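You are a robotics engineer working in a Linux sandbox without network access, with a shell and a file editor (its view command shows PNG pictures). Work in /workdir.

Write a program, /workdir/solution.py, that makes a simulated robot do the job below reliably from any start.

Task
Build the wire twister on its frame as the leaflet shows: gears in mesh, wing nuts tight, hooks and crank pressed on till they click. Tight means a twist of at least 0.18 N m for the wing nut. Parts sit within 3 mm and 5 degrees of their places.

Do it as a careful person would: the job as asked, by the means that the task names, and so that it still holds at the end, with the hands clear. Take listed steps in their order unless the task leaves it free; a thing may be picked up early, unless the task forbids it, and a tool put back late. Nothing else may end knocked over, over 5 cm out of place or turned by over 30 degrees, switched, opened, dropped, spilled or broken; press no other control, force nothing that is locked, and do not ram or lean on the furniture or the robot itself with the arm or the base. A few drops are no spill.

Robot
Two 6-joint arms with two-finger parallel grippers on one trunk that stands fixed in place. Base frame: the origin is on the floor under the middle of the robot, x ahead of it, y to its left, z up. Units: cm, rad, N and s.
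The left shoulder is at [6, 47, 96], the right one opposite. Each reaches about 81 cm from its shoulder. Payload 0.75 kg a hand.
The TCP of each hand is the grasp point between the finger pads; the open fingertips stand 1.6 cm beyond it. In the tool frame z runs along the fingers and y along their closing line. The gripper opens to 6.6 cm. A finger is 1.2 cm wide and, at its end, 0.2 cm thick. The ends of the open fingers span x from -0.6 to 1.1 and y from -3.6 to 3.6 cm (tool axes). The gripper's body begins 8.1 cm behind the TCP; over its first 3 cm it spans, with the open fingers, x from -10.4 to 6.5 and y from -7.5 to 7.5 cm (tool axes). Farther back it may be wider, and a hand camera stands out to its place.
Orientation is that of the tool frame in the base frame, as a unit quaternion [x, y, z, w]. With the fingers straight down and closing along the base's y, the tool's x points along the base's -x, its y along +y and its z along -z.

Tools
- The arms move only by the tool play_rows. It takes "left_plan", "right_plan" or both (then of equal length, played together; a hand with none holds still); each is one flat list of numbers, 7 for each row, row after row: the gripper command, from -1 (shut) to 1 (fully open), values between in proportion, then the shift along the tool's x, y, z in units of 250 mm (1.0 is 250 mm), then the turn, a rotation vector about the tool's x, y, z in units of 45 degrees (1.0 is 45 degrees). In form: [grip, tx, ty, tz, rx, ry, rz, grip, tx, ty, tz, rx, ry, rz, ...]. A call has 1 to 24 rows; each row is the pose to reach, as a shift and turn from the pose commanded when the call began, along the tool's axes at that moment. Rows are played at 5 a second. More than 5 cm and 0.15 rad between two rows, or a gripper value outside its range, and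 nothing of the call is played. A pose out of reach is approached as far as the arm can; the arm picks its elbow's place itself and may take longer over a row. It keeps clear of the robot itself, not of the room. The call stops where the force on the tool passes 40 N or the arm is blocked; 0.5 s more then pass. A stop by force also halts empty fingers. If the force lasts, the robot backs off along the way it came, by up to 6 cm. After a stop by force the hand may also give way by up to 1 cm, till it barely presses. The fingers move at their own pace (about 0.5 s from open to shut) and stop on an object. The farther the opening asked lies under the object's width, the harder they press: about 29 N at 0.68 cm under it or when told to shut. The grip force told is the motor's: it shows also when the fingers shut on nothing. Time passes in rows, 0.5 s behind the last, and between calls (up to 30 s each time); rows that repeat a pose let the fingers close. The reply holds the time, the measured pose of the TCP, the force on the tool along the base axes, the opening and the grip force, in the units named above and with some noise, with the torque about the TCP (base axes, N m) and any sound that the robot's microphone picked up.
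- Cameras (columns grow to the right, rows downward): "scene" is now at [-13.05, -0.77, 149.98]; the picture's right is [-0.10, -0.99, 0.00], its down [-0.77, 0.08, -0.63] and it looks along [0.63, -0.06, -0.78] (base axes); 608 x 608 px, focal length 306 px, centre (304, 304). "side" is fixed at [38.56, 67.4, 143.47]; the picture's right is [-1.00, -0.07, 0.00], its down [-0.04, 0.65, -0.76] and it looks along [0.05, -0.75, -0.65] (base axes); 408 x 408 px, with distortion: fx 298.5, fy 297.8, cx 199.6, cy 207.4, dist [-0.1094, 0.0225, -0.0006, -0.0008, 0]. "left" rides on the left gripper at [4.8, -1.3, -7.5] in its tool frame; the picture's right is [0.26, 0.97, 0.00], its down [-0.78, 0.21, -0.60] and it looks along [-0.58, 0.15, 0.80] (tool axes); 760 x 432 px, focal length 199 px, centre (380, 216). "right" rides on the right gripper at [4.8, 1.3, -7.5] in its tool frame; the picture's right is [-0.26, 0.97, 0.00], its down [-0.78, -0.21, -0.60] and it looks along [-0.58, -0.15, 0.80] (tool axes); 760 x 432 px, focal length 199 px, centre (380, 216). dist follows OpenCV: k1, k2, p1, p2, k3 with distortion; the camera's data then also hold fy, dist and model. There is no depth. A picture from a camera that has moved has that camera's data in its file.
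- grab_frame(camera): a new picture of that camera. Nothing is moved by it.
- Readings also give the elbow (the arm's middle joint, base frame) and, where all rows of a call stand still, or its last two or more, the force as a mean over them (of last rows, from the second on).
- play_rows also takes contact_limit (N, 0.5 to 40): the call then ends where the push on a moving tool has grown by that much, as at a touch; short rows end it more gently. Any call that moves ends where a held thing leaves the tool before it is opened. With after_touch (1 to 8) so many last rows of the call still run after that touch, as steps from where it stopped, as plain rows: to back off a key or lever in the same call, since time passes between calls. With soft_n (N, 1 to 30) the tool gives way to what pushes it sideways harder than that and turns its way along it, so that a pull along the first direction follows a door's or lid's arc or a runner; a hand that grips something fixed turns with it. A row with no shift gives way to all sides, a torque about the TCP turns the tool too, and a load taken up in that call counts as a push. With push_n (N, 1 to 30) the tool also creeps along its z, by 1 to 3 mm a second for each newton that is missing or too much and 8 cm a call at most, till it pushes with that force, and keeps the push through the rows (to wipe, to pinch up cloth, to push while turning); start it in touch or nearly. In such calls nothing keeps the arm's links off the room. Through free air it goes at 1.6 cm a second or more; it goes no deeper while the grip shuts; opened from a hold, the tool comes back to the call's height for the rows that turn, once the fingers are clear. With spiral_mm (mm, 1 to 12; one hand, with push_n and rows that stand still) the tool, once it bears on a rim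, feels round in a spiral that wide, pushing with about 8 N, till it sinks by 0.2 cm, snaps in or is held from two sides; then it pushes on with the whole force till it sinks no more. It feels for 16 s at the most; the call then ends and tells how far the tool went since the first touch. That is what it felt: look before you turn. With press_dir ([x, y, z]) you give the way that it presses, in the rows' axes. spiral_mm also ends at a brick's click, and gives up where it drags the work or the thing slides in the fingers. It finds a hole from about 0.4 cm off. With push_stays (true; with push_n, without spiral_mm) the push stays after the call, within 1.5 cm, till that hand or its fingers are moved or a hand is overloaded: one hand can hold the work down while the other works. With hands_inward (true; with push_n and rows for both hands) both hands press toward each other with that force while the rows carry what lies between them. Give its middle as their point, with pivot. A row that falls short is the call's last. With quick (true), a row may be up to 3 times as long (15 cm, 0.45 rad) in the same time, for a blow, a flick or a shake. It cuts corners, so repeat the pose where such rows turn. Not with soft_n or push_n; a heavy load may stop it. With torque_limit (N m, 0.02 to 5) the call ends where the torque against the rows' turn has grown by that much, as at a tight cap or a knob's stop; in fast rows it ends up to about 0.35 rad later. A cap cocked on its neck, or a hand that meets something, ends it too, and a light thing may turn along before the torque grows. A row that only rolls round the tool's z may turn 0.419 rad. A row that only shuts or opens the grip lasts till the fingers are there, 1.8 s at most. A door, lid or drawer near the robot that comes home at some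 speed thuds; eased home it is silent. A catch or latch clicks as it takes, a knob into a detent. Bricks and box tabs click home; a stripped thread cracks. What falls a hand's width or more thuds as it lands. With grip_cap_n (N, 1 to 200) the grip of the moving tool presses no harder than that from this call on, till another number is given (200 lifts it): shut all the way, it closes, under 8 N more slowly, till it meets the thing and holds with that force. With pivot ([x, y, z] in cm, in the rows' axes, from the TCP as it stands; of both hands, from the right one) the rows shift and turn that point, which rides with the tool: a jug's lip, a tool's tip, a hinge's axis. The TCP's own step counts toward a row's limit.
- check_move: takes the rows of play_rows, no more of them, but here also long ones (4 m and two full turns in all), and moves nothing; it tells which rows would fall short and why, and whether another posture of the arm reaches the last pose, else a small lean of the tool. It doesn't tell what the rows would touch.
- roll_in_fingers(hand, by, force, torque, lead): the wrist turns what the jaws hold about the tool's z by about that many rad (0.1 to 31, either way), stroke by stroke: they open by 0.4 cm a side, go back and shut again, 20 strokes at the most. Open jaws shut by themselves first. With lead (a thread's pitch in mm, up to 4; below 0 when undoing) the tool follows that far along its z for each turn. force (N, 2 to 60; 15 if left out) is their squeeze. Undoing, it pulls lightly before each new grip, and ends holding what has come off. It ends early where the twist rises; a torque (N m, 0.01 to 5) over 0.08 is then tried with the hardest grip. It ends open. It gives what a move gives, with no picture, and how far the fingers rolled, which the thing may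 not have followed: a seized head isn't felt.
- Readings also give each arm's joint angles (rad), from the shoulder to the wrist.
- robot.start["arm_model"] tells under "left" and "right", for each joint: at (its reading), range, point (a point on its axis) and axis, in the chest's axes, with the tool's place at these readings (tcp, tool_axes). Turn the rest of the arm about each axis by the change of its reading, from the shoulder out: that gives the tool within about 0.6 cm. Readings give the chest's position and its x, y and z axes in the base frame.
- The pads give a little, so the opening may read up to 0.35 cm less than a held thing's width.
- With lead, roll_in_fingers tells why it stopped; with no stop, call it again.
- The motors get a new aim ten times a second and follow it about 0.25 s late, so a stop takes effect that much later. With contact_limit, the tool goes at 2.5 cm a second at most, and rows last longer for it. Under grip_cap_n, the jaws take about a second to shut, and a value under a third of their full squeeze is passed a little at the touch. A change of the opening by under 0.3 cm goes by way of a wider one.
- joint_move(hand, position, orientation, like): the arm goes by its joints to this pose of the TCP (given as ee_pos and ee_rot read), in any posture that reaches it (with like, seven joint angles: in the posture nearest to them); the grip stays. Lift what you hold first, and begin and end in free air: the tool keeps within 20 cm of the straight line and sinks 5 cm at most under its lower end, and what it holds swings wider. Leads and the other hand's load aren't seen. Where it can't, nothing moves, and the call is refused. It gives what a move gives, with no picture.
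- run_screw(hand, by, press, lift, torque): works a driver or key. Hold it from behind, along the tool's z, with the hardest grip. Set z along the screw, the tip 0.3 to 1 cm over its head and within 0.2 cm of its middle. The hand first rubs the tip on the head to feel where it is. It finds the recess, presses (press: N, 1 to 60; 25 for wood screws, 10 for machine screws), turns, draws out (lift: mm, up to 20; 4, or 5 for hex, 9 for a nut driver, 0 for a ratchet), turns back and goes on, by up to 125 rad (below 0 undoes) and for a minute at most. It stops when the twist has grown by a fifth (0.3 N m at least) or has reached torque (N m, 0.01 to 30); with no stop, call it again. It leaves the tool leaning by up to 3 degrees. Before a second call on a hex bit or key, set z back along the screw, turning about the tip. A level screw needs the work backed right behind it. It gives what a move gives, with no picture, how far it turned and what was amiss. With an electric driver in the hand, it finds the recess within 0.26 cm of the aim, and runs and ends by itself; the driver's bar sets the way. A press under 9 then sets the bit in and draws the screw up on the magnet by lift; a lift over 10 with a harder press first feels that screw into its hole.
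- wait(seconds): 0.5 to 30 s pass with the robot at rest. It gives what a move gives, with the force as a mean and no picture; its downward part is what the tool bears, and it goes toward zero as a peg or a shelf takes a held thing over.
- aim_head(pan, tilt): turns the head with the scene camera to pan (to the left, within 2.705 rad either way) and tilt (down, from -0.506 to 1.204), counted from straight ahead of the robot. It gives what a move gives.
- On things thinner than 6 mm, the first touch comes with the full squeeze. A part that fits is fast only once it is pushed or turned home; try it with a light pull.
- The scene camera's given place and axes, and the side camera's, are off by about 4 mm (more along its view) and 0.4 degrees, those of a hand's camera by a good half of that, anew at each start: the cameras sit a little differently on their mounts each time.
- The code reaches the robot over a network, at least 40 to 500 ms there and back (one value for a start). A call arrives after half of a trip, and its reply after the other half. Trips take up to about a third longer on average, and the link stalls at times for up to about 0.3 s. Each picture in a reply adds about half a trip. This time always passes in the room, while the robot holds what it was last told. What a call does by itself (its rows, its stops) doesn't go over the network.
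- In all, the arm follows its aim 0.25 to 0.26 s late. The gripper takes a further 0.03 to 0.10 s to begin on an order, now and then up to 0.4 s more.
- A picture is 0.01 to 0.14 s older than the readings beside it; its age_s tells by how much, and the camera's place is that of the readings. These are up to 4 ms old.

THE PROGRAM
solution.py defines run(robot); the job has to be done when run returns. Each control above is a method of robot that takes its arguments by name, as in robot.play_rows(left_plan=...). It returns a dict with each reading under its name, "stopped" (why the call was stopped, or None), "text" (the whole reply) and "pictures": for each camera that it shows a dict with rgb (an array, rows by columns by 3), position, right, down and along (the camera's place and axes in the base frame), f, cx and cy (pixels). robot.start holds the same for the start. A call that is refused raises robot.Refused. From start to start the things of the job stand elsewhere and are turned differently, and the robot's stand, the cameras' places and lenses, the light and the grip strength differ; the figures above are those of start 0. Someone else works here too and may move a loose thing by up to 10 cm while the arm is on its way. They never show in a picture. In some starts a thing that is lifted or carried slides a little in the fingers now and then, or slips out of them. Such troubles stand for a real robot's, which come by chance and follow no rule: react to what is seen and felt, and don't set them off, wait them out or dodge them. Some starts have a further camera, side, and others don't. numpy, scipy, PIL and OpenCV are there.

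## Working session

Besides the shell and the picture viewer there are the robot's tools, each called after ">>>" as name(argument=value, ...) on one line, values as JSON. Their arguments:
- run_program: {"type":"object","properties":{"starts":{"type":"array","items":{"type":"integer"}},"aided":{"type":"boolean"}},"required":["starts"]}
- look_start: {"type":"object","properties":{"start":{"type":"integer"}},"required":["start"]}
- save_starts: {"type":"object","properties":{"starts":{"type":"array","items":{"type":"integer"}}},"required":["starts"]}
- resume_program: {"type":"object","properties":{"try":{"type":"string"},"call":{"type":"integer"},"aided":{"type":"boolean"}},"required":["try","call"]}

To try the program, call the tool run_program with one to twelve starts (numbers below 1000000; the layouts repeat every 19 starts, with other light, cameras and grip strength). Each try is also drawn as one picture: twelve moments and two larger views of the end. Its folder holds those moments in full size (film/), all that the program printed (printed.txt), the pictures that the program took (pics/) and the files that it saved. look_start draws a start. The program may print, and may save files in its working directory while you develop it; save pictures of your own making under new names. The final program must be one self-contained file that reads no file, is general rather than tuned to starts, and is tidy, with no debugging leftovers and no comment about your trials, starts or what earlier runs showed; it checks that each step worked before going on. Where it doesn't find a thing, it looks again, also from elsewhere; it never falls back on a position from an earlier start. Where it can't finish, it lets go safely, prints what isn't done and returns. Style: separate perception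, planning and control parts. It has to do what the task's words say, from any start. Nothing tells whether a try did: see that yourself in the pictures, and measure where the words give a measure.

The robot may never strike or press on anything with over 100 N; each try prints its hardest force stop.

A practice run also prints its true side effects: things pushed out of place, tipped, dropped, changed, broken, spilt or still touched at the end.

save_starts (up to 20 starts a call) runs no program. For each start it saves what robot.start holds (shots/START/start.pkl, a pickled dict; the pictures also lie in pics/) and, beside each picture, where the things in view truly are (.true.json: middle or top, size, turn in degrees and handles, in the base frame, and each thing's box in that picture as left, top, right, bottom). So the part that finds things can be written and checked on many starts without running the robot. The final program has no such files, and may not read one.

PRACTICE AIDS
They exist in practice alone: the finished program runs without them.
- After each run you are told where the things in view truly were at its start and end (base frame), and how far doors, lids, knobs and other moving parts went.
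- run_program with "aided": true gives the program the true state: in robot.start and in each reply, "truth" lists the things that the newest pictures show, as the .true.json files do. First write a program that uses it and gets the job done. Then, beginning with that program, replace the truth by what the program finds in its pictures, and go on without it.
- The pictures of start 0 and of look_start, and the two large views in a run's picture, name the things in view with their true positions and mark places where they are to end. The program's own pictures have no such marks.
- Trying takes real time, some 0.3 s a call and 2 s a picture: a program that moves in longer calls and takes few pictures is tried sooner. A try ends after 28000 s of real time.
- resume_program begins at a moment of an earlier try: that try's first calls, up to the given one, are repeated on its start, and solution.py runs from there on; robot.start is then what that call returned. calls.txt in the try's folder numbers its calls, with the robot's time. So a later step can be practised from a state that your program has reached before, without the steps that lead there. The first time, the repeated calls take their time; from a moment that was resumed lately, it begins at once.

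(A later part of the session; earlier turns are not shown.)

```bash
cd /workdir; cat src/f_search.py src/g_planning.py
```

```text
# ======================================================================================
# Perception: finding things
# ======================================================================================

def colour_maps(view):
    """How much each pixel is of each colour, judged against the green of the table."""
    if view.colours is None:
        logs = np.log(view.image + 8)
        warm, cool, light = logs[..., 0] - logs[..., 1], logs[..., 2] - logs[..., 1], logs.mean(2)
        green = (warm < -0.08) & (warm > -0.5) & (np.abs(cool + 0.05) < 0.2) & (light > 3.9) & (view.free > 0)
        usual = [np.median(layer[green]) if green.sum() > 500 else default
                 for layer, default in ((warm, -0.22), (cool, -0.07), (light, 4.9))]
        warm, cool, light = warm - usual[0], cool - usual[1], light - usual[2]
        small = cv2.resize(view.image, None, fx=0.25, fy=0.25, interpolation=cv2.INTER_AREA).astype(np.uint8)
        ground = np.log(cv2.resize(cv2.medianBlur(small, 21), light.shape[::-1]).astype(np.float32) + 8)
        glare = ramp(view.image[..., 1], 215, 240)
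        grey = ramp(warm, 0.06, 0.14) * ramp(-warm, -0.55, -0.4) * ramp(cool, -0.1, 0) * ramp(-cool, -0.45, -0.3)
        view.colours = {
            "blue": ramp(cool - warm, 0.3, 0.6),
            "red": ramp(warm, 0.55, 0.85) * ramp(cool, -0.7, -0.45),
            "yellow": ramp(-cool, 0.22, 0.55) * ramp(warm, 0, 0.12) * ramp(-warm, -0.9, -0.65),
            "black": ramp(-light, 0.35, 0.75) * ramp(-np.abs(warm - 0.15), -0.45, -0.3) * ramp(cool, -0.3, -0.1),
            "white": ramp(light, -0.3, 0) * ramp(warm, 0.05, 0.13) * ramp(cool, -0.06, 0.02) * ramp(-warm, -0.5, -0.35),
            "pale": ramp(light, 0, 0.2) * ramp(warm, 0.05, 0.15) * ramp(cool, -0.45, -0.25),
            "table": ramp(-np.hypot(warm, cool), -0.2, -0.1),
            "steel": (ramp(np.linalg.norm(logs - ground, axis=2) + np.abs(warm), 0.12, 0.4)
                      * ramp(-np.hypot(warm - 0.12, cool - 0.03), -0.45, -0.28))}
        view.colours["black"] = np.maximum(view.colours["black"], grey * ramp(-light, -0.2, 0))
        view.colours["brass"] = np.maximum(view.colours["yellow"], 0.8 * glare)
    return view.colours


def colour_map(view, name):
    """A colour's map; "not red" and the like stand for any other colour."""
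    maps = colour_maps(view)
    return 1 - maps[name[4:]] if name.startswith("not ") else maps[name]


def paint_score(shape, view, place):
    """From 0 to 1: how well the colours suit the shape at this place."""
    score = 1.0
    for name, points in shape.paint.items():
        pixels = view.project(apply(place, points))
        shown = view.shows(pixels)
        score *= np.sum(view.sample(colour_map(view, name), pixels) * shown) / max(shown.sum(), 0.5 * len(shown))
    return score


def paint_map(shape, view, spots):
    """How well the shape's two rings of colour suit, for each spot of a level grid."""
    scores, step = 1.0, spots[1, 0, 0] - spots[0, 0, 0]
    for name, points in list(shape.paint.items())[:2]:
        pixels = view.project(spots + points[0, 2] * UP)
        shown = view.shows(pixels).astype(np.float32)
        cells = np.round(points[:, :2] / step).astype(int)
        kernel = np.zeros((2 * np.abs(cells).max() + 1,) * 2, np.float32)
        np.add.at(kernel, tuple((cells + len(kernel) // 2).T), 1 / len(cells))
        total, share = (cv2.filter2D(layer, -1, kernel) for layer in (view.sample(colour_map(view, name), pixels) * shown, shown))
        scores = scores * total / np.maximum(share, 0.5)
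    return cv2.GaussianBlur(scores, (0, 0), 1.0)


@dataclass
class Find:
    score: float
    place: np.ndarray


def turns_of(shape, step=0.25):
    """The turns at which the shape looks different, so close that its rim moves by about this step."""
    size = np.abs(np.vstack([points for points, _ in shape.edges])[:, :2]).max()
    count = int(shape.period * size / (step + 0.2 * step * size)) + 1
    return np.arange(count) * shape.period / count


def rate(shape, view, place, floor=0.0):
    """About 1 where the picture shows the shape at this place; its colours count at least the floor."""
    return max(edge_score(shape, view, place), 0) * np.sqrt(max(paint_score(shape, view, place), floor)) / shape.clarity


def pixel_grid(view, place, reach):
    return square_grid(reach, max(0.1, 1.2 * np.linalg.norm(place[:3, 3] - view.camera[:3, 3]) / view.focal))


def locate(shape, view, place, reach, turns=(0,), floor=0.5):
    """The best upright place of the shape within this reach of the given one, at its height."""
    _, place = best_place(shape, view, place, pixel_grid(view, place, reach), turns)
    place = fit_place(shape, [view], place, [0.3, 0.3, 0.01, 0.002, 0.002, 0.1 if shape.period else 1e-4], (2, 2, 1.5))
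    return Find(rate(shape, view, place, floor), place)


def sight_frame(shape, view, place, reach, swing=6 * DEG):
    """Where the view shows the frame, which is expected at this place and may be off by the reach."""
    spread = [0.15, 0.15, 1e-3, 1e-4, 1e-4, 0.01]
    turns = np.arange(-swing, swing + DEG, 2 * DEG)
    _, afar = best_place(shape, view, place, square_grid(reach, 0.15 + 0.02 * reach), turns, 1.5 + 0.1 * reach)
    near, far = (fit_place(shape, [view], start, spread, (4, 3, 2, 1.5)) for start in (place, afar))
    near, far = (Find(edge_score(shape, view, found), found) for found in (near, far))
    return far if far.score > near.score + 0.06 else near


def sight_held(shape, view, tool, held, doubt):
    """Where the view shows a part that the tool held so; a slide between the pads must outweigh the doubt."""
    expected, yaw = tool @ held, 0.03 if shape.period else 1e-4
    near = fit_place(shape, [view], expected, [0.1, 0.1, 0.03, 0.002, 0.002, yaw], (1.5, 1.5))
    slides = square_grid(0.8, 0.07, [np.cross(tool[:3, 1], UP), UP]) - 0.4 * UP
    far = fit_place(shape, [view], best_place(shape, view, expected, slides, blur=0.8)[1],
                    [0.1, 0.1, 0.15, 0.02, 0.02, yaw], (2, 1.5, 1.5))
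    near_score, far_score = (edge_score(shape, view, place) for place in (near, far))
    return Find(far_score, far) if far_score > near_score + doubt else Find(near_score, between(expected, near, 0.5))


def sight_seated(kind, view, seat):
    """Where the view shows a part that is in its seat, with some play, or sits higher up on the seat's axis."""
    shape = kind.shape
    turns = (0,) if kind is COVERS else turns_of(shape, 0.15)
    _, place = best_place(shape, view, seat, np.outer(np.arange(-0.1, kind.depth + 0.3, 0.05), UP), turns)
    place = fit_place(shape, [view], place, [0.03, 0.03, 0.2, 0.002, 0.002, 0.1 if shape.period else 1e-4], (2, 1.5))
    on_axis = Find(rate(shape, view, place, 0.5), place)
    if kind is NUTS:
        return on_axis
    seated = locate(shape, view, seat, 0.3, turns)
    return on_axis if on_axis.score > seated.score + 0.15 else seated


def bench_grid(height, step):
    return np.stack(np.meshgrid(*(np.arange(*span, step) for span in BENCH), [height], indexing="ij"), -1)[:, :, 0]


def search(shape, view, height, radius, count, spare=12):
    """Upright things of this shape that stand at this height near the camera, the best first.

    So many are expected, and so many spare patches of their colour are tried as well.
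    """
    spots = bench_grid(height, 0.25)
    scores = paint_map(shape, view, spots) * (np.linalg.norm(spots[..., :2] - view.camera[:2, 3], axis=-1) < radius)
    peaks = np.argwhere((scores >= cv2.dilate(scores, np.ones((9, 9)))) & (scores > 0.15))
    hints = []
    for peak in sorted(map(tuple, peaks), key=lambda peak: -scores[peak])[:count + spare]:
        start, core = pose(spots[peak]), shape.core or shape
        score, place = best_place(core, view, start, pixel_grid(view, start, shape.slack), turns_of(core))
        hints.append(Find(score * np.sqrt(scores[peak]), place))
    hints = [hint for hint in distinct(hints)[:count + 1] if hint.score > 0.08]
    return distinct([locate(shape, view, hint.place, 0.3, turns_of(shape) if shape.core else (0,), 0.0) for hint in hints])


def distinct(finds, gap=1.5):
    kept = []
    for find in sorted(finds, key=lambda find: -find.score):
        if all(spacing(find.place, other.place) > gap for other in kept):
            kept.append(find)
    return kept


def sight_parts(view, bench, kinds):
    """The loose parts of these kinds that the view seems to show."""
    return [Part(kind, find.place, find.score) for kind in kinds
            for find in search(kind.shape, view, bench.table + kind.rest, 32, bench.wanted(kind))
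            if find.score > 0.5 and bench.may_lie_at(kind, find.place)]


def take_stock(sighted, bench):
    """Gives each spot to the kind that suits it best, and keeps as many parts as are wanted."""
    parts = distinct(sighted, 2.2)
    return [part for kind in KINDS for part in [part for part in parts if part.kind is kind][:bench.wanted(kind)]]


def bare_table(view, spots, radius):
    """For each spot on the table, the share of its surroundings that is seen to be bare."""
    pixels = view.project(spots[:, None] + np.vstack([ring(radius * share, 0, 12) for share in (0.25, 0.6, 1)]))
    return np.mean((view.sample(colour_maps(view)["table"], pixels) > 0.5) & view.shows(pixels), axis=1)


# ======================================================================================
# Planning: which hand holds a part, and how
# ======================================================================================

SPARE_OPENING = 1.3
FORK_HEIGHT = 0.8
GRIPPER_BODY = np.array([(x, y, -8.1) for x in (-10.4, -5, 0, 3) for y in np.linspace(-7.5, 7.5, 9)]
                        + [(6.5, y, -8.1) for y in np.linspace(-3.5, 3.5, 5)])
FINGER_SKIN = np.array([a + (b - a) * share for hull in FINGER_HULLS[:2] for a, b in itertools.combinations(hull, 2)
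                        for share in (0, 0.25, 0.5, 0.75, 1)])
FINGER_SKIN = np.unique(np.round(FINGER_SKIN / 0.2), axis=0) * 0.2


def posture_cost(model, tool):
    """Nothing for an easy posture, more near a limit or a straight wrist, infinite out of reach."""
    joints = model.joints_for(tool, 1)
    room = min((joints[2] - 0.53) / 0.2, (1.2 - joints[1]) / 0.08, (joints[4] - 0.2) / 0.25,
               (1.75 - joints[4]) / 0.2, (1.9 - abs(joints[3])) / 0.6, (2.8 - abs(joints[5])) / 0.5)
    return np.inf if room < 0 else (1 - min(room, 1)) ** 2


def pillars_at(place, pillars):
    """Rows of x, y, radius and top of upright cylinders, taken from a thing's axes to the base's."""
    return np.array([np.r_[apply(place, (x, y, 0))[:2], radius, place[2, 3] + height] for x, y, radius, height in pillars])


def pillars_of(parts):
    return np.vstack([np.zeros((0, 4))] + [pillars_at(part.place, part.kind.pillars) for part in parts])


def gaps(points, pillars):
    """For each point the distance to the nearest of these cylinders."""
    beside = np.linalg.norm(points[:, None, :2] - pillars[:, :2], axis=-1) - pillars[:, 2]
    return np.maximum(beside, points[:, 2:] - pillars[:, 3]).min(axis=1, initial=np.inf)


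def clearance(tool, opening, pillars):
    """The least distance between the hand and these cylinders."""
    pillars = pillars[np.linalg.norm(pillars[:, :2] - tool[:2, 3], axis=1) < 16 + pillars[:, 2]]
    points = apply(tool, np.vstack(on_fingers(FINGER_SKIN, opening) + [GRIPPER_BODY]))
    return gaps(points[points[:, 2] < pillars[:, 3].max(initial=0) + 2], pillars).min(initial=np.inf)


def grasp_pose(kind, position, azimuth, tilt):
    """The tool's pose with the pads on the axis of an upright part that stands at this position."""
    rotation = hand_rotation(azimuth, tilt)
    lowest = FINGER_TIP[1]
    on_axis = FINGER_TIP[:2].mean(0) + [0.3 * np.sin(tilt), 0, 0]
    offset = np.r_[-(rotation @ on_axis)[:2], kind.tips - (rotation @ lowest)[2]]
    return pose(position + offset, rotation)


def grasp_cost(model, kind, position, azimuth, tilt, pillars, snags):
    """The hand must keep off the pillars, and had better keep off the snags, which are only roughly known."""
    tool = grasp_pose(kind, position, azimuth, tilt)
    cost = posture_cost(model, tool)
    if np.isfinite(cost):
        cost = max(cost, posture_cost(model, raised(tool, 6)))
    if not np.isfinite(cost):
        return cost
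    room, rough_room = (clearance(tool, kind.width + SPARE_OPENING, rows) for rows in (pillars, snags))
    if room < 0.15:
        return np.inf
    return (cost + 2 * (1 - min(room, 1)) ** 2 + 2 * ramp(-rough_room, -0.7, 1.0)
            + 0.1 * wrap(azimuth - bearing(model.side, position)) ** 2)


def azimuth_pairs(side, part, goal, keyed):
    """Azimuths of the hand where it takes the part, and where it sets it down (turned as the goal, if keyed)."""
    kind, here, there = part.kind, bearing(side, part.place[:3, 3]), bearing(side, goal[:3, 3])
    if kind.sideways is None:
        picks = here + np.arange(-90, 91, 10) * DEG
    else:
        along = here + wrap(yaw_of(part.place) + kind.facing - here, np.pi)
        picks = np.unique(np.add.outer(along + np.pi * np.arange(-1, 2), kind.sideways * np.arange(-1, 2)))
    for pick in picks[np.abs(picks - here) < 125 * DEG]:
        places = there + np.arange(-60, 61, 10) * DEG
        if keyed:
            period = kind.shape.period
            places = there + wrap(pick + yaw_of(goal) - yaw_of(part.place) - there, period) + period * np.arange(-2, 3)
        yield from ((pick, place) for place in places[np.abs(places - there) < 125 * DEG])


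@dataclass
class Transfer:
    """How a hand takes a part and sets it down."""
    part: Part
    side: str
    tilt: float
    pick_turn: float  # the hand's azimuth, counted from the part's x
    place_azimuth: float
    keyed: bool  # whether the part has to end turned as its goal is
    cost: float
    held: np.ndarray = None  # the part's pose in the tool's axes, once it is gripped

    def grasp(self):
        place = self.part.place
        return grasp_pose(self.part.kind, place[:3, 3], yaw_of(place) + self.pick_turn, self.tilt)

    def arrival(self, goal):
        """The goal, turned as the held part is to arrive there."""
        kind = self.part.kind
        yaw = yaw_of(grasp_pose(kind, goal[:3, 3], self.place_azimuth, self.tilt) @ self.held)
        return pose(goal[:3, 3], about_z(yaw + (wrap(yaw_of(goal) - yaw, kind.shape.period) if self.keyed else 0)))


def plan_transfer(model, bench, part, goal, keyed, swing, best=None):
    """The cheapest way for this arm to bring the part to the goal, and to turn it there by the swing.

    If it has none that is cheaper than the best so far, that one is returned.
    """
    pillars, ends = bench.pillars(part.place, goal), (part.place, goal)
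    snags = [bench.snags_at(place) for place in ends]

    @functools.cache
    def rounded_cost(end, degrees, tilt):
        return grasp_cost(model, part.kind, ends[end][:3, 3], degrees * DEG, tilt, pillars, snags[end])

    def cost(end, azimuth, tilt):
        return rounded_cost(end, 2 * round(azimuth / (2 * DEG)), tilt)

    pairs = list(azimuth_pairs(model.side, part, goal, keyed))
    for tilt in np.arange(0, 46, 3) * DEG:
        for pick, place in pairs:
            limit, total = best.cost if best else np.inf, 2.5 * tilt ** 2
            if total < limit:
                total += max(cost(1, place, tilt), cost(1, place - swing, tilt))
            if total < limit:
                total += cost(0, pick, tilt)
            if total < limit:
                best = Transfer(part, model.side, tilt, pick - yaw_of(part.place), place, keyed, total)
    return best


def best_transfer(models, bench, parts, goal, keyed, swing=0.0):
    """The cheapest transfer of one of these parts to the goal by one of these arms, or None."""
    best = None
    for part, model in sorted(itertools.product(parts, models), key=lambda pair: span(pair[1].side, pair[0].place)):
        best = plan_transfer(model, bench, part, goal, keyed, swing, best)
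    return best


def plan_relay(giver, taker, bench, kind, spots, goal, keyed):
    """A transfer by the one arm, and its goal: the spot from which the other arm best takes the part on."""
    options, oblong = [], kind.sideways is not None
    for spot, turned in itertools.product(spots, (0, 30 * DEG, -30 * DEG) if oblong else (0,)):
        stop = spot.place @ pose(rotation=about_z(bearing(taker.side, spot.place[:3, 3]) + turned - kind.facing))
        second = plan_transfer(taker, bench, Part(kind, stop), goal, keyed, kind.swing)
        first = second and best_transfer([giver], bench, bench.stock(kind), stop, oblong or keyed)
        if first:
            options.append((first.cost + second.cost - 0.1 * min(spot.score, 6), first, stop))
        if len(options) == 8:
            break
    if not options:
        raise Setback(f"there is no way to pass a {kind.shape.name} to the {taker.side} hand")
    return min(options, key=lambda option: option[0])[1:]


def fork_pose(position, azimuth, tilt, roll):
    """The tool's pose with its fingertips on either side of a wing nut's hub, rolled clockwise by so much."""
    leaning = hand_rotation(azimuth, tilt)
    rotation = leaning @ about_z(roll)
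    between_tips = position + FORK_HEIGHT * UP - 0.6 * np.sin(tilt) * leaning[:, 0]
    return pose(between_tips - rotation @ FINGER_TIP[:2].mean(0), rotation)


def fork_tilt(model, position, limit):
    """The least tilt at which this arm works at ease on a wing nut, or None."""
    for tilt in np.arange(0, limit + DEG, 3 * DEG):
        if posture_cost(model, fork_pose(position, bearing(model.side, position), tilt, 0)) == 0:
            return tilt
    return None


def working_place(models, bench, slot):
    """Where to slide the frame, sideways over free table, for a hand to stand nearly upright on this wing nut."""
    position, others = apply(bench.frame, (*slot.spot, slot.height)), np.vstack([bench.stands, pillars_of(bench.loose)])
    options = []
    for model in models:
        way = np.array([0, np.sign(SHOULDERS[model.side][1]), 0])
        far = next((far for far in range(26) if fork_tilt(model, position + far * way, 15 * DEG) is not None), None)
        if far is not None:
            swept = np.vstack([bench.board()[:, :3] * LEVEL + share * far * way for share in (0.5, 1)])
            crowded = far > 0 and gaps(swept, others).min() < 1.5
            options.append((crowded, far, shifted(bench.frame, (far + (far > 0)) * way)))
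    if not options:
        raise Setback(f"the {slot.name} is out of reach")
    return min(options, key=lambda option: option[:2])[2]


def within_reach(model, tool):
    """The pose, drawn in toward the shoulder as far as need be."""
    inward = unit((SHOULDERS[model.side] - tool[:3, 3]) * LEVEL)
    for _ in range(30):
        joints = model.joints_for(tool)
        if joints[2] > 0.55 and joints[1] < 1.19:
            break
        tool = shifted(tool, 0.6 * inward)
    return tool


def viewing_pose(model, target, rotation, distance):
    """A pose from which the camera sees the target just below the fingertips."""
    camera = model.mount()
    ray = camera[:3, :3] @ unit(np.array([0, -0.33, 1]))
    return within_reach(model, pose(target - rotation @ (camera[:3, 3] + distance * ray), rotation))


class Bench:
    """What is known of the frame, of the parts on it (placed in its axes) and of the loose parts."""

    def __init__(self):
        self.frame, self.table = None, TABLE_HEIGHT
        self.loose, self.built = [], {}
        self.stale = True  # whether the loose parts have to be looked for anew
        self.mistaken = []  # parts that a close look did not bear out
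        self.stands = np.zeros((0, 4))  # rough cylinders for the rack and the tray
        self.bumps = np.zeros((0, 4))  # rough cylinders where the fingers have met something

    def stock(self, kind):
        return [part for part in self.loose if part.kind is kind]

    def wanted(self, kind):
        return kind.count - sum(slot.kind is kind for slot in self.built)

    def lacks(self, kind):
        return len(self.stock(kind)) < self.wanted(kind)

    def fitted(self, kind):
        return next(part for part in self.built.values() if part.kind is kind)

    def shape(self):
        return assembly_shape(self.built.values())

    def may_lie_at(self, kind, place):
        x, y, _ = (inverse(self.frame) @ place)[:3, 3]
        doubts = sum(part.kind is kind and spacing(part.place, place) < 1 for part in self.mistaken)
        return (abs(x) > 7.0 or abs(y + 1.5) > 9.2) and doubts < 2

    def set_stock(self, parts):
        self.loose, self.stale = parts, False
        stands = [(*part.place[:2, 3], part.kind.stand, part.place[2, 3] + part.kind.depth)
                  for part in parts if part.kind.stand]
        self.stands = np.vstack([self.stands, np.reshape(stands, (-1, 4))])

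    def seat(self, slot):
        """The place of the slot's part in the frame's axes; a gear is turned to mesh with the large one."""
        yaw = 0.0
        if slot.kind in MESHING:
            toward = np.arctan2(slot.spot[1], slot.spot[0])
            phase = (yaw_of(self.fitted(LARGE_GEARS).place) - toward) / LARGE_GEAR.period
            yaw = toward + np.pi + (0.5 - phase) * slot.kind.shape.period
        return pose((*slot.spot, slot.height), about_z(yaw))

    def pillars(self, *clear):
        """The cylinders that all known things fill, but for those at these places."""
        def stays(spot):
            return all(np.linalg.norm(spot - place[:2, 3]) > 0.5 for place in clear)

        parts = self.loose + [Part(part.kind, self.frame @ part.place) for part in self.built.values()]
        studs = pillars_at(self.frame, [(x, y, 0.4, STUD_HEIGHT) for x, y in STUDS.values()])
        return np.vstack([stud for stud in studs if stays(stud[:2])]
                         + [pillars_of([part for part in parts if stays(part.place[:2, 3])])])

    def board(self):
        """Rough cylinders for the frame's board."""
        return pillars_at(self.frame, slab(*BOARD_SIDES, 0))

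    def snags_at(self, place):
        """The rough cylinders that matter to a hand that holds a part at this place."""
        on_table = place[2, 3] < self.table + 0.35
        return np.vstack([self.bumps] + [self.stands, self.board()] * int(on_table))

    def safe_height(self):
        """For the TCP: over everything, with a part hanging below it."""
        return self.pillars()[:, 3].max() + 6.5
```

```bash
cd /workdir; cat src/h_control.py
```

```text
# ======================================================================================
# Control: one soft arm
# ======================================================================================

def straight(start, end, step=2.5):
    """Poses along a straight line, the last steps shorter."""
    change = difference(end, start)
    count = int(max(np.linalg.norm(change[:3]) / step, np.linalg.norm(change[3:]) / 0.09)) + 1
    return [nudged(start, share * change) for share in eased(count)]


def eased(count):
    return np.r_[np.arange(1, count), count - 0.3, count] / count


class Arm:
    """Moves the true tool along given poses, making up for the sag and friction of the joints."""
    SAG = np.array([0, 0.045, 0.022, 0.025, 0.025, 0])  # rad for each metre of gravity lever
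    FRICTION = np.array([0.002, 0.004, 0.0075, 0.0025, 0.003, 0.0025])  # rad of lag
    LOAD_FRICTION = np.array([0, 0.022, 0, 0, 0, 0])  # more lag for each metre of gravity lever
    STIFFNESS = np.array([75, 280, 300, 65, 70, 30])  # N m / rad
    MAX_ROWS = 24

    def __init__(self, robot, side):
        self.robot, self.side = robot, side
        self.model = ArmModel(side)
        self.grip = FULL_OPENING
        self.clicked = False
        self.extra_lag = np.zeros((2, 6))  # learnt, for each joint turning up and turning down
        self.take_in(robot.start)
        self.lose_aim()
        self.model.mounts.append(inverse(self.read) @ camera_pose(robot.start["pictures"][side]))

    def take_in(self, reply):
        self.reply = reply
        self.joints = np.array(reply[f"{self.side}_joint angles"])[[0, 1, 3, 4, 5, 6]] * JOINT_SIGNS[self.side]
        self.read = pose(reply[f"{self.side}_ee_pos"], Rotation.from_quat(reply[f"{self.side}_ee_rot"]).as_matrix())
        self.opening = reply[f"{self.side}_opening"]
        self.clicked |= "snap" in reply["text"] or "click" in reply["text"]
        if reply["stopped"] or "out of reach" in reply["text"]:
            self.lose_aim()

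    def lose_aim(self):
        """The commanded pose is kept by dead reckoning; after a stop it can only be guessed."""
        self.aim, self.aim_is_known = self.aim_for(solve_joints(self.side, self.read)), False

    @property
    def tool(self):
        return self.model.correction(self.joints) @ self.read

    def shoot(self):
        picture = self.robot.grab_frame(camera=self.side)["pictures"][self.side]
        if len(self.model.mounts) < 8:
            self.model.mounts.append(inverse(self.read) @ camera_pose(picture))
        return Shot(self.model, picture, self.joints, self.opening)

    def aim_for(self, joints, heading=np.zeros(6), push=None):
        """The pose to command so that joints that turn this way come to these readings and push so."""
        levers = gravity_levers(joints)
        lag = self.FRICTION + self.LOAD_FRICTION * np.abs(levers) + np.where(heading > 0, *self.extra_lag)
        aim = joints - self.SAG * levers + heading * lag
        if push is not None:
            aim = aim + jacobian(joints)[:3].T @ push / 100 / self.STIFFNESS
        return forward(self.side, aim)

    def play(self, aims, **options):
        """Commands these poses, five a second, with further ones where a step is too long."""
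        rows, last = [], self.aim
        for aim in aims:
            change = difference(aim, last)
            count = int(max(np.linalg.norm(change[:3]) / 4.8, np.linalg.norm(change[3:]) / 0.145)) + 1
            rows += [nudged(last, change * (k + 1) / count) for k in range(count)]
            last = aim
        for first in range(0, len(rows), self.MAX_ROWS):
            chunk, plan = rows[first:first + self.MAX_ROWS], []
            for row in chunk:
                step = inverse(self.aim) @ row
                plan += [2 * self.grip / FULL_OPENING - 1, *(step[:3, 3] / 25), *(turn_vector(step) / (np.pi / 4))]
            reply = self.robot.play_rows(**{f"{self.side}_plan": [float(value) for value in plan]}, **options)
            self.aim = chunk[-1]
            self.take_in(reply)
            if reply["stopped"]:
                return False
        return True

    def trace(self, path, pushes=None, dwell=2, **options):
        """Follows a list of joint readings. Without pushes the joints are left relaxed at its end."""
        aims, heading, last = [], np.zeros(6), solve_joints(self.side, self.read)
        for index, joints in enumerate(path):
            heading = np.clip(heading + (joints - last) / 0.001, -1, 1)
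            aims.append(self.aim_for(joints, heading, None if pushes is None else pushes[index]))
            last = joints
        aims += aims[-1:] * dwell
        if pushes is None:
            aims.append(self.aim_for(last))
        return self.play(aims, **options), heading

    def move(self, *goals, step=2.5, **options):
        """Goes through these true poses on straight lines."""
        poses = [tool for start, end in zip((self.tool,) + goals, goals) for tool in straight(start, end, step)]
        return self.trace([self.model.joints_for(tool) for tool in poses], **options)[0]

    def travel(self, goal, height):
        """Goes up to the given height, across by the joints, and down to the goal."""
        up, over = (raised(tool, max(0, height - tool[2, 3])) for tool in (self.tool, goal))
        if not self.aim_is_known:
            self.move(raised(up, 2))
            self.jump(raised(up, 4))
            up = self.tool
        path = [self.model.joints_for(tool) for tool in straight(self.tool, up)]
        start, end = path[-1], self.model.joints_for(over)
        count = int(max(np.linalg.norm(difference(over, up)[:3]) / 3.5, np.abs(end - start).max() / 0.11)) + 1
        for share in eased(count):
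            joints = start + share * (end - start)
            tool = self.model.correction(joints) @ forward(self.side, joints)
            if tool[2, 3] < height - 0.3:
                joints = self.model.joints_for(raised(tool, height - tool[2, 3]))
            path.append(joints)
        path += [self.model.joints_for(tool) for tool in straight(over, goal)]
        if not self.trace(path)[0]:
            raise Setback(f"the {self.side} arm was stopped on its way")

    def jump(self, goal):
        """Goes to a pose in free air by the robot's own joint move, which also resets the aim."""
        aim = self.aim_for(self.model.joints_for(goal))
        like = np.insert(solve_joints(self.side, aim) * JOINT_SIGNS[self.side], 2, 0)
        try:
            reply = self.robot.joint_move(hand=self.side, position=aim[:3, 3].tolist(), like=like.tolist(),
                                          orientation=Rotation.from_matrix(aim[:3, :3]).as_quat().tolist())
        except self.robot.Refused:
            return False
        self.aim, self.aim_is_known = aim, True
        self.take_in(reply)
        return True

    def miss(self, goal):
        return difference(goal, self.tool)

    def height_over(self, goal):
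        return -self.miss(goal)[2]

    def settle(self, goal, level=0.08, height=0.2, tries=4):
        """Steps toward a pose close by till the tool is within these distances of it."""
        for tried in range(tries + 1):
            miss = self.miss(goal)
            if np.linalg.norm(miss[:2]) < level and abs(miss[2]) < height and np.linalg.norm(miss[3:]) < 0.8 * DEG:
                return True
            if tried == tries:
                break
            start, target = solve_joints(self.side, self.read), self.model.joints_for(goal)
            count = int(np.linalg.norm(miss[:3]) / 0.7) + 1
            free, heading = self.trace([start + share * (target - start) for share in eased(count)])
            if not free:
                return False
            short = (target - solve_joints(self.side, self.read)) * heading
            for row, sign in enumerate((1, -1)):
                self.extra_lag[row] += 0.2 * np.clip(short, -0.006, 0.006) * (heading * sign > 0.5)
            self.extra_lag = np.clip(self.extra_lag, -0.01, 0.012)
        return False

    def lower(self, goal, force, step=0.25, dwell=3):
        """Goes slowly to a pose below, and ends pressing down with this force."""
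        path = [self.model.joints_for(tool) for tool in straight(self.tool, goal, step)]
        rise = np.arange(1, int(force / 2.5) + 2)
        pushes = [0 * UP] * len(path) + [-force * UP * share for share in rise / rise[-1]]
        return self.trace(path + path[-1:] * len(rise), pushes, dwell)[0]

    def wiggle(self, middle, radius, force, twist=0.0, pivot=None):
        """Rubs round a pose while pressing down, and turns to and fro about an upright through the pivot."""
        pivot = middle[:3, 3] if pivot is None else pivot
        path, pushes = [], []
        for index in range(1, 19):
            share, along = min(index / 2, 1, (18 - index) / 2), about_z(index * np.pi / 4)
            swung = spun(middle, pivot, twist * np.sin(index * np.pi / 9))
            path.append(self.model.joints_for(shifted(swung, share * radius * along[:, 0])))
            pushes.append(force * (0.3 * share * along[:, 1] - UP))
        return self.trace(path, pushes)[0]

    def relax(self):
        self.trace([solve_joints(self.side, self.read)], dwell=0)

    def set_grip(self, opening):
        self.grip = float(np.clip(opening, 0, FULL_OPENING))
        self.play([self.aim] * 2)


# ======================================================================================
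# Control: the hand in touch with the work
# ======================================================================================

class Hand(Arm):
    """An arm that fits parts. A seat is the tool's pose when the part that it holds is home."""
    DRAG_LIFT = 6.5  # N; somewhat less than the frame weighs
    DRAG_PUSH = 12.0

    def holds(self, kind, tolerance=0.5):
        return self.grip == 0 and abs(self.opening - kind.width + 0.1) < tolerance

    def enter(self, seat, depth, twist=0.0, pivot=None):
        """Lowers the held part into the mouth of its place; returns whether it has found its way in."""
        self.settle(raised(seat, depth + 0.4), 0.08, 0.25, 5)
        note("mouth miss", self.miss(raised(seat, depth + 0.4)))
        self.lower(raised(seat, depth - 0.25), 1.0)
        note("lowered", self.miss(raised(seat, depth)))
        for radius in (0.1, 0.2):
            if self.height_over(seat) > depth - 0.22:
                self.wiggle(raised(seat, self.height_over(seat) - 0.15), radius, 1.5, twist, pivot)
                note("rubbed", self.miss(raised(seat, depth)))
        return self.height_over(seat) <= depth - 0.22

    def slide_in(self, seat, depth, twist=0.0, pivot=None):
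        """Lowers the held part into or onto its place; returns whether it got there."""
        if not self.enter(seat, depth, twist / 3, pivot):
            return False
        self.lower(seat, 1.5)
        note("pressed", self.miss(seat))
        for radius in (0.05, 0.12):
            if self.height_over(seat) > 0.2:
                self.wiggle(raised(seat, self.height_over(seat) - 0.2), radius, 2.5, twist, pivot)
                self.lower(seat, 2)
                note("wiggled", self.miss(seat))
        return self.height_over(seat) < 0.3

    def snap_on(self, seat, depth):
        """Presses the held part on till it clicks; returns whether it did."""
        self.clicked = False
        if self.enter(seat, depth):
            for force in (3, 6, 10, 15, 20, 25):
                if self.clicked or not self.lower(seat, force):
                    break
                note("pressed", force, self.miss(seat), self.opening)
        return self.clicked

    def start_thread(self, seat, pivot):
        """Sets the held wing nut on its stud and turns it till the thread takes; returns whether it sits there."""
        self.settle(raised(seat, NUTS.depth + 0.45), 0.06, 0.25, 8)
        self.lower(raised(seat, NUTS.depth - 0.25), 1.5)
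        note("on stud", self.miss(seat))
        resting = raised(seat, self.height_over(seat) - 0.1)
        path = [self.model.joints_for(spun(resting, pivot, -angle)) for angle in NUTS.swing * eased(10)]
        self.trace(path, [-2 * UP] * len(path))
        note("swung", self.miss(spun(seat, pivot, -NUTS.swing)))
        return self.height_over(seat) < NUTS.depth + 0.35

    def drag(self, goal):
        """Slides what the hand holds over the table, easing its weight and learning the push that this takes."""
        stage, pushed, push = self.tool, 0 * UP, 8 * unit(self.miss(goal)[:3] * LEVEL)
        for _ in range(int(spacing(stage, goal) / 2.4) + 5):
            if spacing(self.tool, goal) < 1.2:
                break
            stage = between(stage, goal, min(1, 2.4 / (spacing(stage, goal) + 1e-6)))
            path = [self.model.joints_for(tool) for tool in straight(self.tool, stage, 0.5)]
            pushes = np.linspace(pushed, push + self.DRAG_LIFT * UP, len(path) + 1)[1:]
            free = self.trace(path, pushes, dwell=3)[0]
            note("drawn", self.miss(stage), push, self.opening)
            if free:
                pushed, push = pushes[-1], push + 0.8 * self.miss(stage)[:3] * LEVEL
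                push = push * min(1, self.DRAG_PUSH / np.linalg.norm(push))
            else:
                self.aim = self.read
                stage, pushed, push = shifted(goal, -self.miss(goal)[:3] * LEVEL), 0 * UP, 0.85 * push
        self.relax()

    def let_go(self, kind):
        self.relax()
        self.set_grip(kind.width + SPARE_OPENING)
        self.move(raised(self.tool, max(3.0, kind.height - kind.tips + 1)), step=1.2)


class Fork:
    """Turns a wing nut by its wings, with a finger on either side of its hub."""
    WIDE, NARROW = 5.2, 2.4  # the openings at which the fingers pass the wings, and push them
    PLAY = 48 * DEG  # the roll from square to the wings till the fingers meet them
    SNUG, TIGHT = 0.125, 0.25  # N m; tight is well over what is asked

    def __init__(self, hand, place):
        self.hand, self.position = hand, place[:3, 3].copy()
        self.azimuth, self.tilt = bearing(hand.side, self.position), fork_tilt(hand.model, self.position, 24 * DEG)
        if self.tilt is None:
            raise Setback("the wing nut is out of reach")
        self.roll = wrap(self.azimuth - yaw_of(place) + 45 * DEG, np.pi) - 45 * DEG

    def tool(self, roll):
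        return fork_pose(self.position, self.azimuth, self.tilt, roll)

    def sweep(self, end, step, **options):
        """Rolls to this angle; returns whether it got there unhindered."""
        rolls = self.roll + (end - self.roll) * eased(int(abs(end - self.roll) / step) + 1)
        self.roll = end
        return self.hand.trace([self.hand.model.joints_for(self.tool(roll)) for roll in rolls], **options)[0]

    def approach(self):
        self.hand.grip = self.WIDE
        above = raised(self.tool(self.roll), 2.5)
        self.hand.travel(above, above[2, 3])

    def engage(self):
        ready = self.hand.settle(self.tool(self.roll), 0.15, 0.3, 6)
        if ready:
            self.hand.set_grip(self.NARROW)
        return ready

    def withdraw(self):
        """Lifts the fingers off; returns whether the last sweep had ended at its twist."""
        firm = "torque" in str(self.hand.reply["stopped"])
        note("fork", self.roll / DEG, self.hand.miss(self.tool(self.roll)), self.hand.reply[self.hand.side + "_moment"][2])
        self.hand.set_grip(self.WIDE)
        self.hand.move(raised(self.hand.tool, 3.5))
        return firm

    def run_down(self, lowest):
        """Turns the nut, half a turn at a stroke; returns whether it has become snug."""
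        self.approach()
        for _ in range(16):
            square = self.roll
            if not (self.engage() and self.sweep(np.pi / 2 + self.PLAY / 2, 0.12, torque_limit=self.SNUG)):
                break
            sunk = THREAD_PITCH * max(self.roll - square - self.PLAY, 0) / (2 * np.pi)
            self.position[2] = max(self.position[2] - sunk, lowest)
            self.hand.set_grip(self.WIDE)
            self.sweep(self.roll - self.PLAY - np.pi, 0.14)
        return self.withdraw()

    def draw_tight(self):
        """Turns the snug nut slowly on; returns whether it has become tight."""
        self.approach()
        if self.engage() and self.sweep(self.roll + self.PLAY / 2, 0.13):
            self.sweep(self.roll + self.PLAY / 2 + 30 * DEG, 0.05, torque_limit=self.TIGHT)
        return self.withdraw()
```

```bash
cd /workdir; cat src/i_lookout.py src/j_job.py
```

```text
# ======================================================================================
# The job: looking
# ======================================================================================

class Lookout:
    """Takes the cameras to where they are needed, and keeps the bench's record true to what they show."""
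    # Azimuth off the arm's bearing, tilt and roll (degrees) and distance of the looks at the bare frame.
    FRAME_LOOKS = ((0, 30, 0, 22), (0, 20, 40, 20), (0, 12, 0, 19), (0, 20, -40, 20),
                   (-28, 38, 0, 18), (0, 40, 0, 16), (28, 38, 0, 18))
    # Each hand's lane (y) over the bench, and the x and tilt (degrees) of its looks along it.
    LANES = {"right": -29, "left": 19}
    LANE_LOOKS = ((38, 0), (48, 7), (57, 20))

    def __init__(self, robot, hands, bench):
        self.robot, self.hands, self.bench = robot, hands, bench

    def park(self, hand):
        table = self.bench.table
        spot = np.array([32, 42 * np.sign(SHOULDERS[hand.side][1]), table + 26])
        if np.linalg.norm(hand.tool[:3, 3] - spot) > 3:
            if hand.tool[2, 3] < table + 17:
                hand.move(raised(hand.tool, table + 18 - hand.tool[2, 3]))
            goal = pose(spot, hand_rotation(bearing(hand.side, spot), 0))
            if not hand.jump(goal):
                hand.travel(goal, table + 18)

    def use(self, side):
        """The hand of this side, after the other has made way."""
        for hand in self.hands.values():
            if hand.side != side:
                self.park(hand)
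        return self.hands.get(side)

    def look(self, hand, target, rotation, distance):
        hand.travel(viewing_pose(hand.model, target, rotation, distance), self.bench.safe_height())
        return hand.shoot().view()

    def look_aslant(self, hand, target, azimuth, tilt, distance):
        return self.look(hand, target, hand_rotation(bearing(hand.side, target) + azimuth * DEG, tilt * DEG), distance)

    def find_frame(self):
        self.use(None)
        for pan in (0.0, -0.3, 0.3):
            self.robot.aim_head(pan=pan, tilt=0.85)
            picture = self.robot.grab_frame(camera="scene")["pictures"]["scene"]
            finds = search(FRAME, View(picture, camera_pose(picture)), self.bench.table + BOARD_HEIGHT, np.inf, 1, 4)
            note("scene", [find.score for find in finds])
            if finds and finds[0].score > 0.55:
                return finds[0].place
        raise Setback("the frame was not found")

    def calibrate(self):
        """Finds the frame, and from pictures of it the errors of both arms."""
        calibration = Calibration([hand.model for hand in self.hands.values()], self.find_frame())
        middle = apply(calibration.frame, (0, -1, 0))
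        for side in self.hands:
            hand, used = self.use(side), 0
            for azimuth, tilt, roll, distance in self.FRAME_LOOKS:
                rotation = hand_rotation(bearing(side, middle) + azimuth * DEG, tilt * DEG) @ about_z(roll * DEG)
                hand.travel(viewing_pose(hand.model, middle, rotation, distance), self.bench.table + 11)
                shot = hand.shoot()
                if not used:
                    calibration.fit_fingers(shot)
                used += calibration.add(shot)
            if used < 5:
                raise Setback(f"the {side} camera did not see the frame well enough")
        agreement = calibration.finish()
        note("calibrated", agreement, calibration.frame[:3, 3], yaw_of(calibration.frame) / DEG)
        if agreement < 0.55:
            raise Setback("the pictures of the frame do not agree")
        self.bench.frame = calibration.frame
        self.bench.table = calibration.frame[2, 3] - BOARD_HEIGHT

    def survey(self):
        """Looks over the bench from above, and from further lanes till every loose part has been seen well."""
        bench, sighted = self.bench, []
        kinds = [kind for kind in KINDS if bench.wanted(kind)]
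        for offset in (0, 10, -10):
            for side, y in self.LANES.items():
                hand = self.use(side)
                hand.grip = 0
                for x, tilt in self.LANE_LOOKS:
                    tool = pose((x, y + offset, bench.table + 20), hand_rotation(0, tilt * DEG))
                    hand.travel(within_reach(hand.model, tool), bench.table + 19)
                    sighted += sight_parts(hand.shoot().view(), bench, kinds)
            bench.set_stock(take_stock(sighted, bench))
            note("stock", [(p.kind.shape.name[:6], *p.place[:2, 3].round(1), round(p.score, 2)) for p in bench.loose])
            if not any(map(bench.lacks, kinds)) and all(part.score > 0.7 for part in bench.loose):
                return

    def track_frame(self, view, reach=1.2, swing=6 * DEG, least=0.3):
        """Brings the frame's place up to date; returns whether the view shows it."""
        find = sight_frame(self.bench.shape(), view, self.bench.frame, reach, swing)
        note("frame", find.score, difference(find.place, self.bench.frame), draw=(self.bench.shape(), view, find.place))
        if find.score > least:
            self.bench.frame = find.place
        return find.score > least

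    def seek_frame(self):
        """Looks for the frame from farther off, with one hand after the other."""
        nearer = nearer_side(self.bench.frame)
        for side in sorted(self.hands, key=lambda side: side != nearer):
            hand = self.use(side)
            for azimuth in (0, 25):
                view = self.look_aslant(hand, self.bench.frame[:3, 3], azimuth, 25, 24)
                if self.track_frame(view, 1.5, 20 * DEG, 0.4) or self.track_frame(view, 11, 30 * DEG, 0.35):
                    return
        raise Setback("the frame is out of sight")

    def confirm(self, part, views, reach, least):
        """Brings a loose part's place up to date from close views, of which the last has to show it."""
        shape, before = part.kind.shape, part.place
        turns = np.arange(-9, 10, 3) * DEG if shape.period and len(views) == 1 else (0,)
        place = locate(shape, views[-1], part.place, reach, turns).place
        if len(views) > 1:
            place = fit_place(shape, views, place, [0.3, 0.3, 0.1, 0.002, 0.002, 0.1 if shape.period else 1e-4])
        note("look" if len(views) == 1 else "hover", rate(shape, views[-1], place, 0.5), difference(place, before), draw=(shape, views[-1], place))
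        if rate(shape, views[-1], place, 0.5) < least:
            self.bench.mistaken.append(part)
            raise Setback(f"a {shape.name} is not where it was seen")
        part.place = place

    def sight_held(self, hand, transfer, doubt):
        """The held part's pose in the tool's axes, and the view that shows it."""
        kind = transfer.part.kind
        if not hand.holds(kind):
            raise Setback(f"a {kind.shape.name} has slipped out of the fingers")
        shot = hand.shoot()
        shot.opening = max(shot.opening, kind.width)
        view, tool = shot.view(), shot.tool()
        find = sight_held(kind.shape, view, tool, transfer.held, doubt)
        note("held", hand.opening, find.score, difference(find.place, tool @ transfer.held), draw=(kind.shape, view, find.place))
        return inverse(tool) @ find.place, view

    def sight_mesh(self, view):
        """Brings the large gear's turn up to date, if the view shows it."""
        large = self.bench.fitted(LARGE_GEARS)
        find = locate(LARGE_GEAR, view, self.bench.frame @ large.place, 0.1, np.arange(-9, 10, 2) * DEG)
        note("large", find.score, difference(find.place, self.bench.frame @ large.place), draw=(LARGE_GEAR, view, find.place))
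        if find.score > 0.5:
            large.place = pose(large.place[:3, 3], (inverse(self.bench.frame) @ find.place)[:3, :3])

    def sight_slot(self, hand, slot, near=True):
        """The place, in the frame's axes, of the part on this slot's axis; None if no view shows one.

        Where the hand is near, the first view is from where it stands.
        """
        bench, kind = self.bench, slot.kind
        for azimuth in (None, 0, 25)[not near:]:
            target = (bench.frame @ bench.seat(slot))[:3, 3]
            view = hand.shoot().view() if azimuth is None else self.look_aslant(hand, target, azimuth, 30, 15)
            self.track_frame(view)
            if kind in MESHING:
                self.sight_mesh(view)
            find = sight_seated(kind, view, bench.frame @ bench.seat(slot))
            note("slot", find.score, difference(find.place, bench.frame @ bench.seat(slot)), draw=(kind.shape, view, find.place))
            if find.score > (0.28 if kind is SLEEVES else 0.5):
                place = inverse(bench.frame) @ find.place
                return pose((*slot.spot, max(place[2, 3], slot.height)), about_z(yaw_of(place)))
        return None

    def free_spots(self, side, radius):
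        """Bare spots of the table between the arms, the most open first."""
        bench, hand, middle = self.bench, self.use(side), np.array([40.0, -2, self.bench.table])
        hand.grip = 0
        spots = middle + square_grid(10, 1.0)
        bare = np.max([bare_table(self.look_aslant(hand, middle + (0, y, 0), 0, 10, 26), spots, radius)
                       for y in (4, -4)], axis=0)
        room = gaps(spots - 9 * UP, np.vstack([bench.pillars(), bench.board() + (0, 0, 3, 0)]))
        return distinct([Find(free, pose(spot)) for spot, free, share in zip(spots, room, bare)
                         if share > 0.95 and free > radius], 3.5)


# ======================================================================================
# The job: the leaflet's steps
# ======================================================================================

class Job:
    """Takes the steps in their order, checks each one, and begins it anew after a setback."""
    TRIES = 4

    def __init__(self, robot):
        self.hands = {side: Hand(robot, side) for side in SHOULDERS}
        self.models = [hand.model for hand in self.hands.values()]
        self.bench = Bench()
        self.lookout = Lookout(robot, self.hands, self.bench)
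        self.carried = None  # the transfer whose part is in a hand
        self.done = []

    def grip(self, transfer):
        """Closes the fingers on the part; returns the hand."""
        part, kind, hand = transfer.part, transfer.part.kind, self.lookout.use(transfer.side)
        note("PLAN", kind.shape.name, transfer.side, np.array([transfer.tilt, wrap(transfer.pick_turn + yaw_of(part.place)), transfer.place_azimuth]) / DEG, transfer.cost, part.place[:3, 3])
        hand.grip = kind.width + SPARE_OPENING
        views = [self.lookout.look(hand, raised(part.place, kind.tips)[:3, 3], transfer.grasp()[:3, :3], 17)]
        self.lookout.confirm(part, views, 1.0, 0.52)
        hover = min(kind.height - kind.tips, 2.6) + 0.9
        hand.move(raised(transfer.grasp(), hover + 1), raised(transfer.grasp(), hover))
        self.lookout.confirm(part, views + [hand.shoot().view()], 0.4, 0.4)
        hand.settle(raised(transfer.grasp(), hover - 0.5), 0.15, 0.4, 2)
        if not hand.settle(transfer.grasp(), 0.15, 0.18, 12):
            tips = apply(hand.tool, np.vstack(on_fingers(FINGER_TIP[:1], hand.opening)))
            self.bench.bumps = np.vstack([self.bench.bumps, np.insert(tips + UP, 2, 0.5, axis=1)])
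            raise Setback(f"the fingers do not get round a {kind.shape.name}")
        hand.set_grip(0)
        transfer.held = inverse(hand.tool) @ part.place
        note("closed", hand.opening, hand.miss(transfer.grasp()), transfer.held[:3, 3])
        transfer.held[1, 3] = 0
        if not hand.holds(kind, 0.35):
            raise Setback(f"the fingers have missed a {kind.shape.name}")
        return hand

    def pick(self, transfer):
        hand = self.grip(transfer)
        self.bench.loose.remove(transfer.part)
        self.carried = transfer
        hand.move(raised(hand.tool, 2.2), step=0.8)
        return hand

    def release(self):
        transfer, self.carried = self.carried, None
        self.hands[transfer.side].let_go(transfer.part.kind)

    def set_down(self, place):
        """Sets the carried part on the table, or back into its stand."""
        transfer, hand = self.carried, self.hands[self.carried.side]
        kind = transfer.part.kind
        depth = kind.depth if place[2, 3] > self.bench.table + 0.35 else 0
        hand.travel(raised(place @ inverse(transfer.held), depth + 1.4), self.bench.safe_height())
        seat = place @ inverse(self.lookout.sight_held(hand, transfer, 0.15)[0])
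        if depth:
            hand.slide_in(seat, depth)
        else:
            hand.lower(seat, 1.5)
        self.bench.loose.append(Part(kind, place))
        self.release()

    def fetch(self, slot):
        """Picks up a part for the slot, after passing one from hand to hand if need be."""
        bench, kind = self.bench, slot.kind
        goal, keyed = bench.frame @ bench.seat(slot), kind in KEYED
        if not bench.stock(kind):
            raise Setback(f"no {kind.shape.name} is to be found")
        transfer = best_transfer(self.models, bench, bench.stock(kind), goal, keyed, kind.swing)
        taker, giver = sorted(self.models, key=lambda model: model.side != nearer_side(goal))
        if transfer is None or (kind is NUTS and transfer.tilt > 20 * DEG and transfer.side == giver.side):
            spots = self.lookout.free_spots(giver.side, max(kind.radius + 1, 3))
            first, stop = plan_relay(giver, taker, bench, kind, spots, goal, keyed)
            note("relay at", stop[:3, 3])
            self.pick(first)
            self.set_down(first.arrival(stop))
            transfer = best_transfer(self.models, bench, bench.stock(kind), goal, keyed, kind.swing)
        if transfer is None:
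            raise Setback(f"no hand can bring a {kind.shape.name} to its place")
        self.pick(transfer)

    def insert(self, slot):
        """Puts the carried part into or onto its place, and lets go of it there."""
        bench, kind, transfer = self.bench, slot.kind, self.carried
        hand, twist = self.hands[transfer.side], kind.shape.period / 3 if kind in MESHING else 2 * DEG * (kind is COVERS)
        goal = transfer.arrival(bench.frame @ bench.seat(slot))
        hand.travel(raised(goal @ inverse(transfer.held), kind.depth + 1.4), bench.safe_height())
        for doubt in (0.2, 0.08, 0.3, 0.0):
            held, view = self.lookout.sight_held(hand, transfer, doubt)
            if not self.lookout.track_frame(view, least=0.18 if kind is COVERS else 0.3):
                raise Setback("the frame is not where it was")
            if kind in MESHING:
                self.lookout.sight_mesh(view)
            goal = transfer.arrival(bench.frame @ bench.seat(slot))
            seat = goal @ inverse(held)
            if kind is NUTS:
                home = hand.start_thread(seat, goal[:3, 3])
            elif kind in CLICKING:
                home = hand.snap_on(seat, kind.depth)
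            else:
                home = hand.slide_in(seat, kind.depth, twist, goal[:3, 3])
            if home:
                return self.release()
            hand.relax()
            hand.move(raised(seat, kind.depth + 1.2), step=0.8)
        raise Setback(f"the {slot.name} does not go into its place")

    def accept(self, slot, place):
        """Records the part that was seen at this place as built, if it is low enough there."""
        kind = slot.kind
        if place is None or place[2, 3] > slot.height + (kind.depth + 0.25 if kind is NUTS else 0.45):
            return False
        self.bench.built[slot] = Part(kind, place if kind is NUTS else pose((*slot.spot, slot.height), place[:3, :3]))
        return True

    def install(self, slot):
        """Fills the slot. A part that is unaccounted for is first looked for there, and then on the bench."""
        bench, kind, place = self.bench, slot.kind, None
        if bench.lacks(kind):
            hand = self.lookout.use(nearer_side(bench.frame @ bench.seat(slot)))
            place = self.lookout.sight_slot(hand, slot, near=False)
            if kind not in CLICKING and self.accept(slot, place):
                return
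        if place is not None:
            bench.loose.append(Part(kind, bench.frame @ place))
        elif bench.stale or bench.lacks(kind):
            self.lookout.survey()
        self.fetch(slot)
        hand = self.hands[self.carried.side]
        self.insert(slot)
        if not self.accept(slot, self.lookout.sight_slot(hand, slot)):
            raise Setback(f"the {slot.name} has not stayed in its place")

    def draw_frame(self, goal):
        """Slides the frame over the table to this place, by the knob of its cover."""
        bench, cover = self.bench, self.bench.fitted(COVERS).place
        for _ in range(3):
            if spacing(bench.frame, goal) < 2.2:
                return
            shift = (goal - bench.frame)[:3, 3] * LEVEL
            knob = Part(COVERS, bench.frame @ cover)
            transfer = best_transfer(self.models, bench, [knob], shifted(knob.place, shift), True)
            if transfer is None:
                break
            hand = self.grip(transfer)
            start = hand.tool @ transfer.held
            hand.drag(shifted(hand.tool, shift))
            bench.frame = shifted(bench.frame, (hand.tool @ transfer.held - start)[:3, 3] * LEVEL)
            hand.let_go(COVERS)
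            if not self.lookout.track_frame(hand.shoot().view(), 1.5, 20 * DEG):
                self.lookout.seek_frame()
            note("frame off its goal", difference(bench.frame, goal))
        if spacing(bench.frame, goal) > 3:
            raise Setback("the frame does not slide to its place")

    def tighten(self, slot):
        """Starts the wing nut on its stud, runs it down till it meets the cover, and draws it tight."""
        bench, snug = self.bench, False
        if slot not in bench.built:
            self.install(slot)
        hand = self.lookout.use(nearer_side(bench.frame @ bench.seat(slot)))
        for _ in range(6):
            fork = Fork(hand, bench.frame @ bench.built.pop(slot).place)
            firm = fork.draw_tight() if snug else fork.run_down(bench.frame[2, 3] + slot.height)
            if not self.accept(slot, self.lookout.sight_slot(hand, slot)):
                raise Setback(f"the {slot.name} is not on its stud")
            low = bench.built[slot].place[2, 3] < slot.height + 0.2
            if firm and low and snug:
                return
            snug = low and (firm or snug)
        raise Setback(f"the {slot.name} does not get tight")

    def fit(self, slot):
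        """One step of the leaflet. For a wing nut that is far off, the frame is drawn near and then back."""
        if slot.kind is NUTS:
            home = self.bench.frame
            self.attempt(self.draw_frame, working_place(self.models, self.bench, slot))
            self.attempt(self.tighten, slot)
            self.attempt(self.draw_frame, home)
        else:
            self.attempt(self.install, slot)
        self.done.append(slot)

    def free_hands(self):
        """Puts back a part that is still carried, and lets go of anything else."""
        if self.carried and self.hands[self.carried.side].holds(self.carried.part.kind):
            self.set_down(self.carried.part.place)
        self.carried = None
        for hand in self.hands.values():
            if hand.grip == 0 and hand.opening > 0.3:
                hand.relax()
                hand.set_grip(hand.opening + SPARE_OPENING)

    def attempt(self, step, *arguments):
        """Takes a step; after a setback it frees the hands, looks for the frame and begins the step again."""
        for tried in range(self.TRIES):
            try:
                if tried:
                    self.free_hands()
                if tried and self.bench.frame is not None:
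                    self.lookout.seek_frame()
                return step(*arguments)
            except Setback as setback:
                self.bench.stale = True
                if tried == self.TRIES - 1:
                    raise
                note("SETBACK", setback)
                print(f"Setback: {setback}.")

    def steps(self):
        return ([(self.attempt, self.lookout.calibrate), (self.attempt, self.lookout.survey)]
                + [(self.fit, slot) for slot in SLOTS])

    def build(self):
        for step, *arguments in self.steps():
            step(*arguments)

    def leave(self):
        """Lets go, clears the hands away, and tells what is not done."""
        try:
            self.free_hands()
            self.lookout.use(None)
        except Setback as setback:
            print(f"The hands are not parked: {setback}.")
        undone = [slot.name for slot in SLOTS if slot not in self.done]
        print(f"Not done: {', '.join(undone)}." if undone else "The wire twister is built.")


def run(robot):
    job = Job(robot)
    try:
        job.build()
    except (Setback, robot.Refused) as setback:
        print(f"Giving up: {setback}.")
    finally:
        job.leave()
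```

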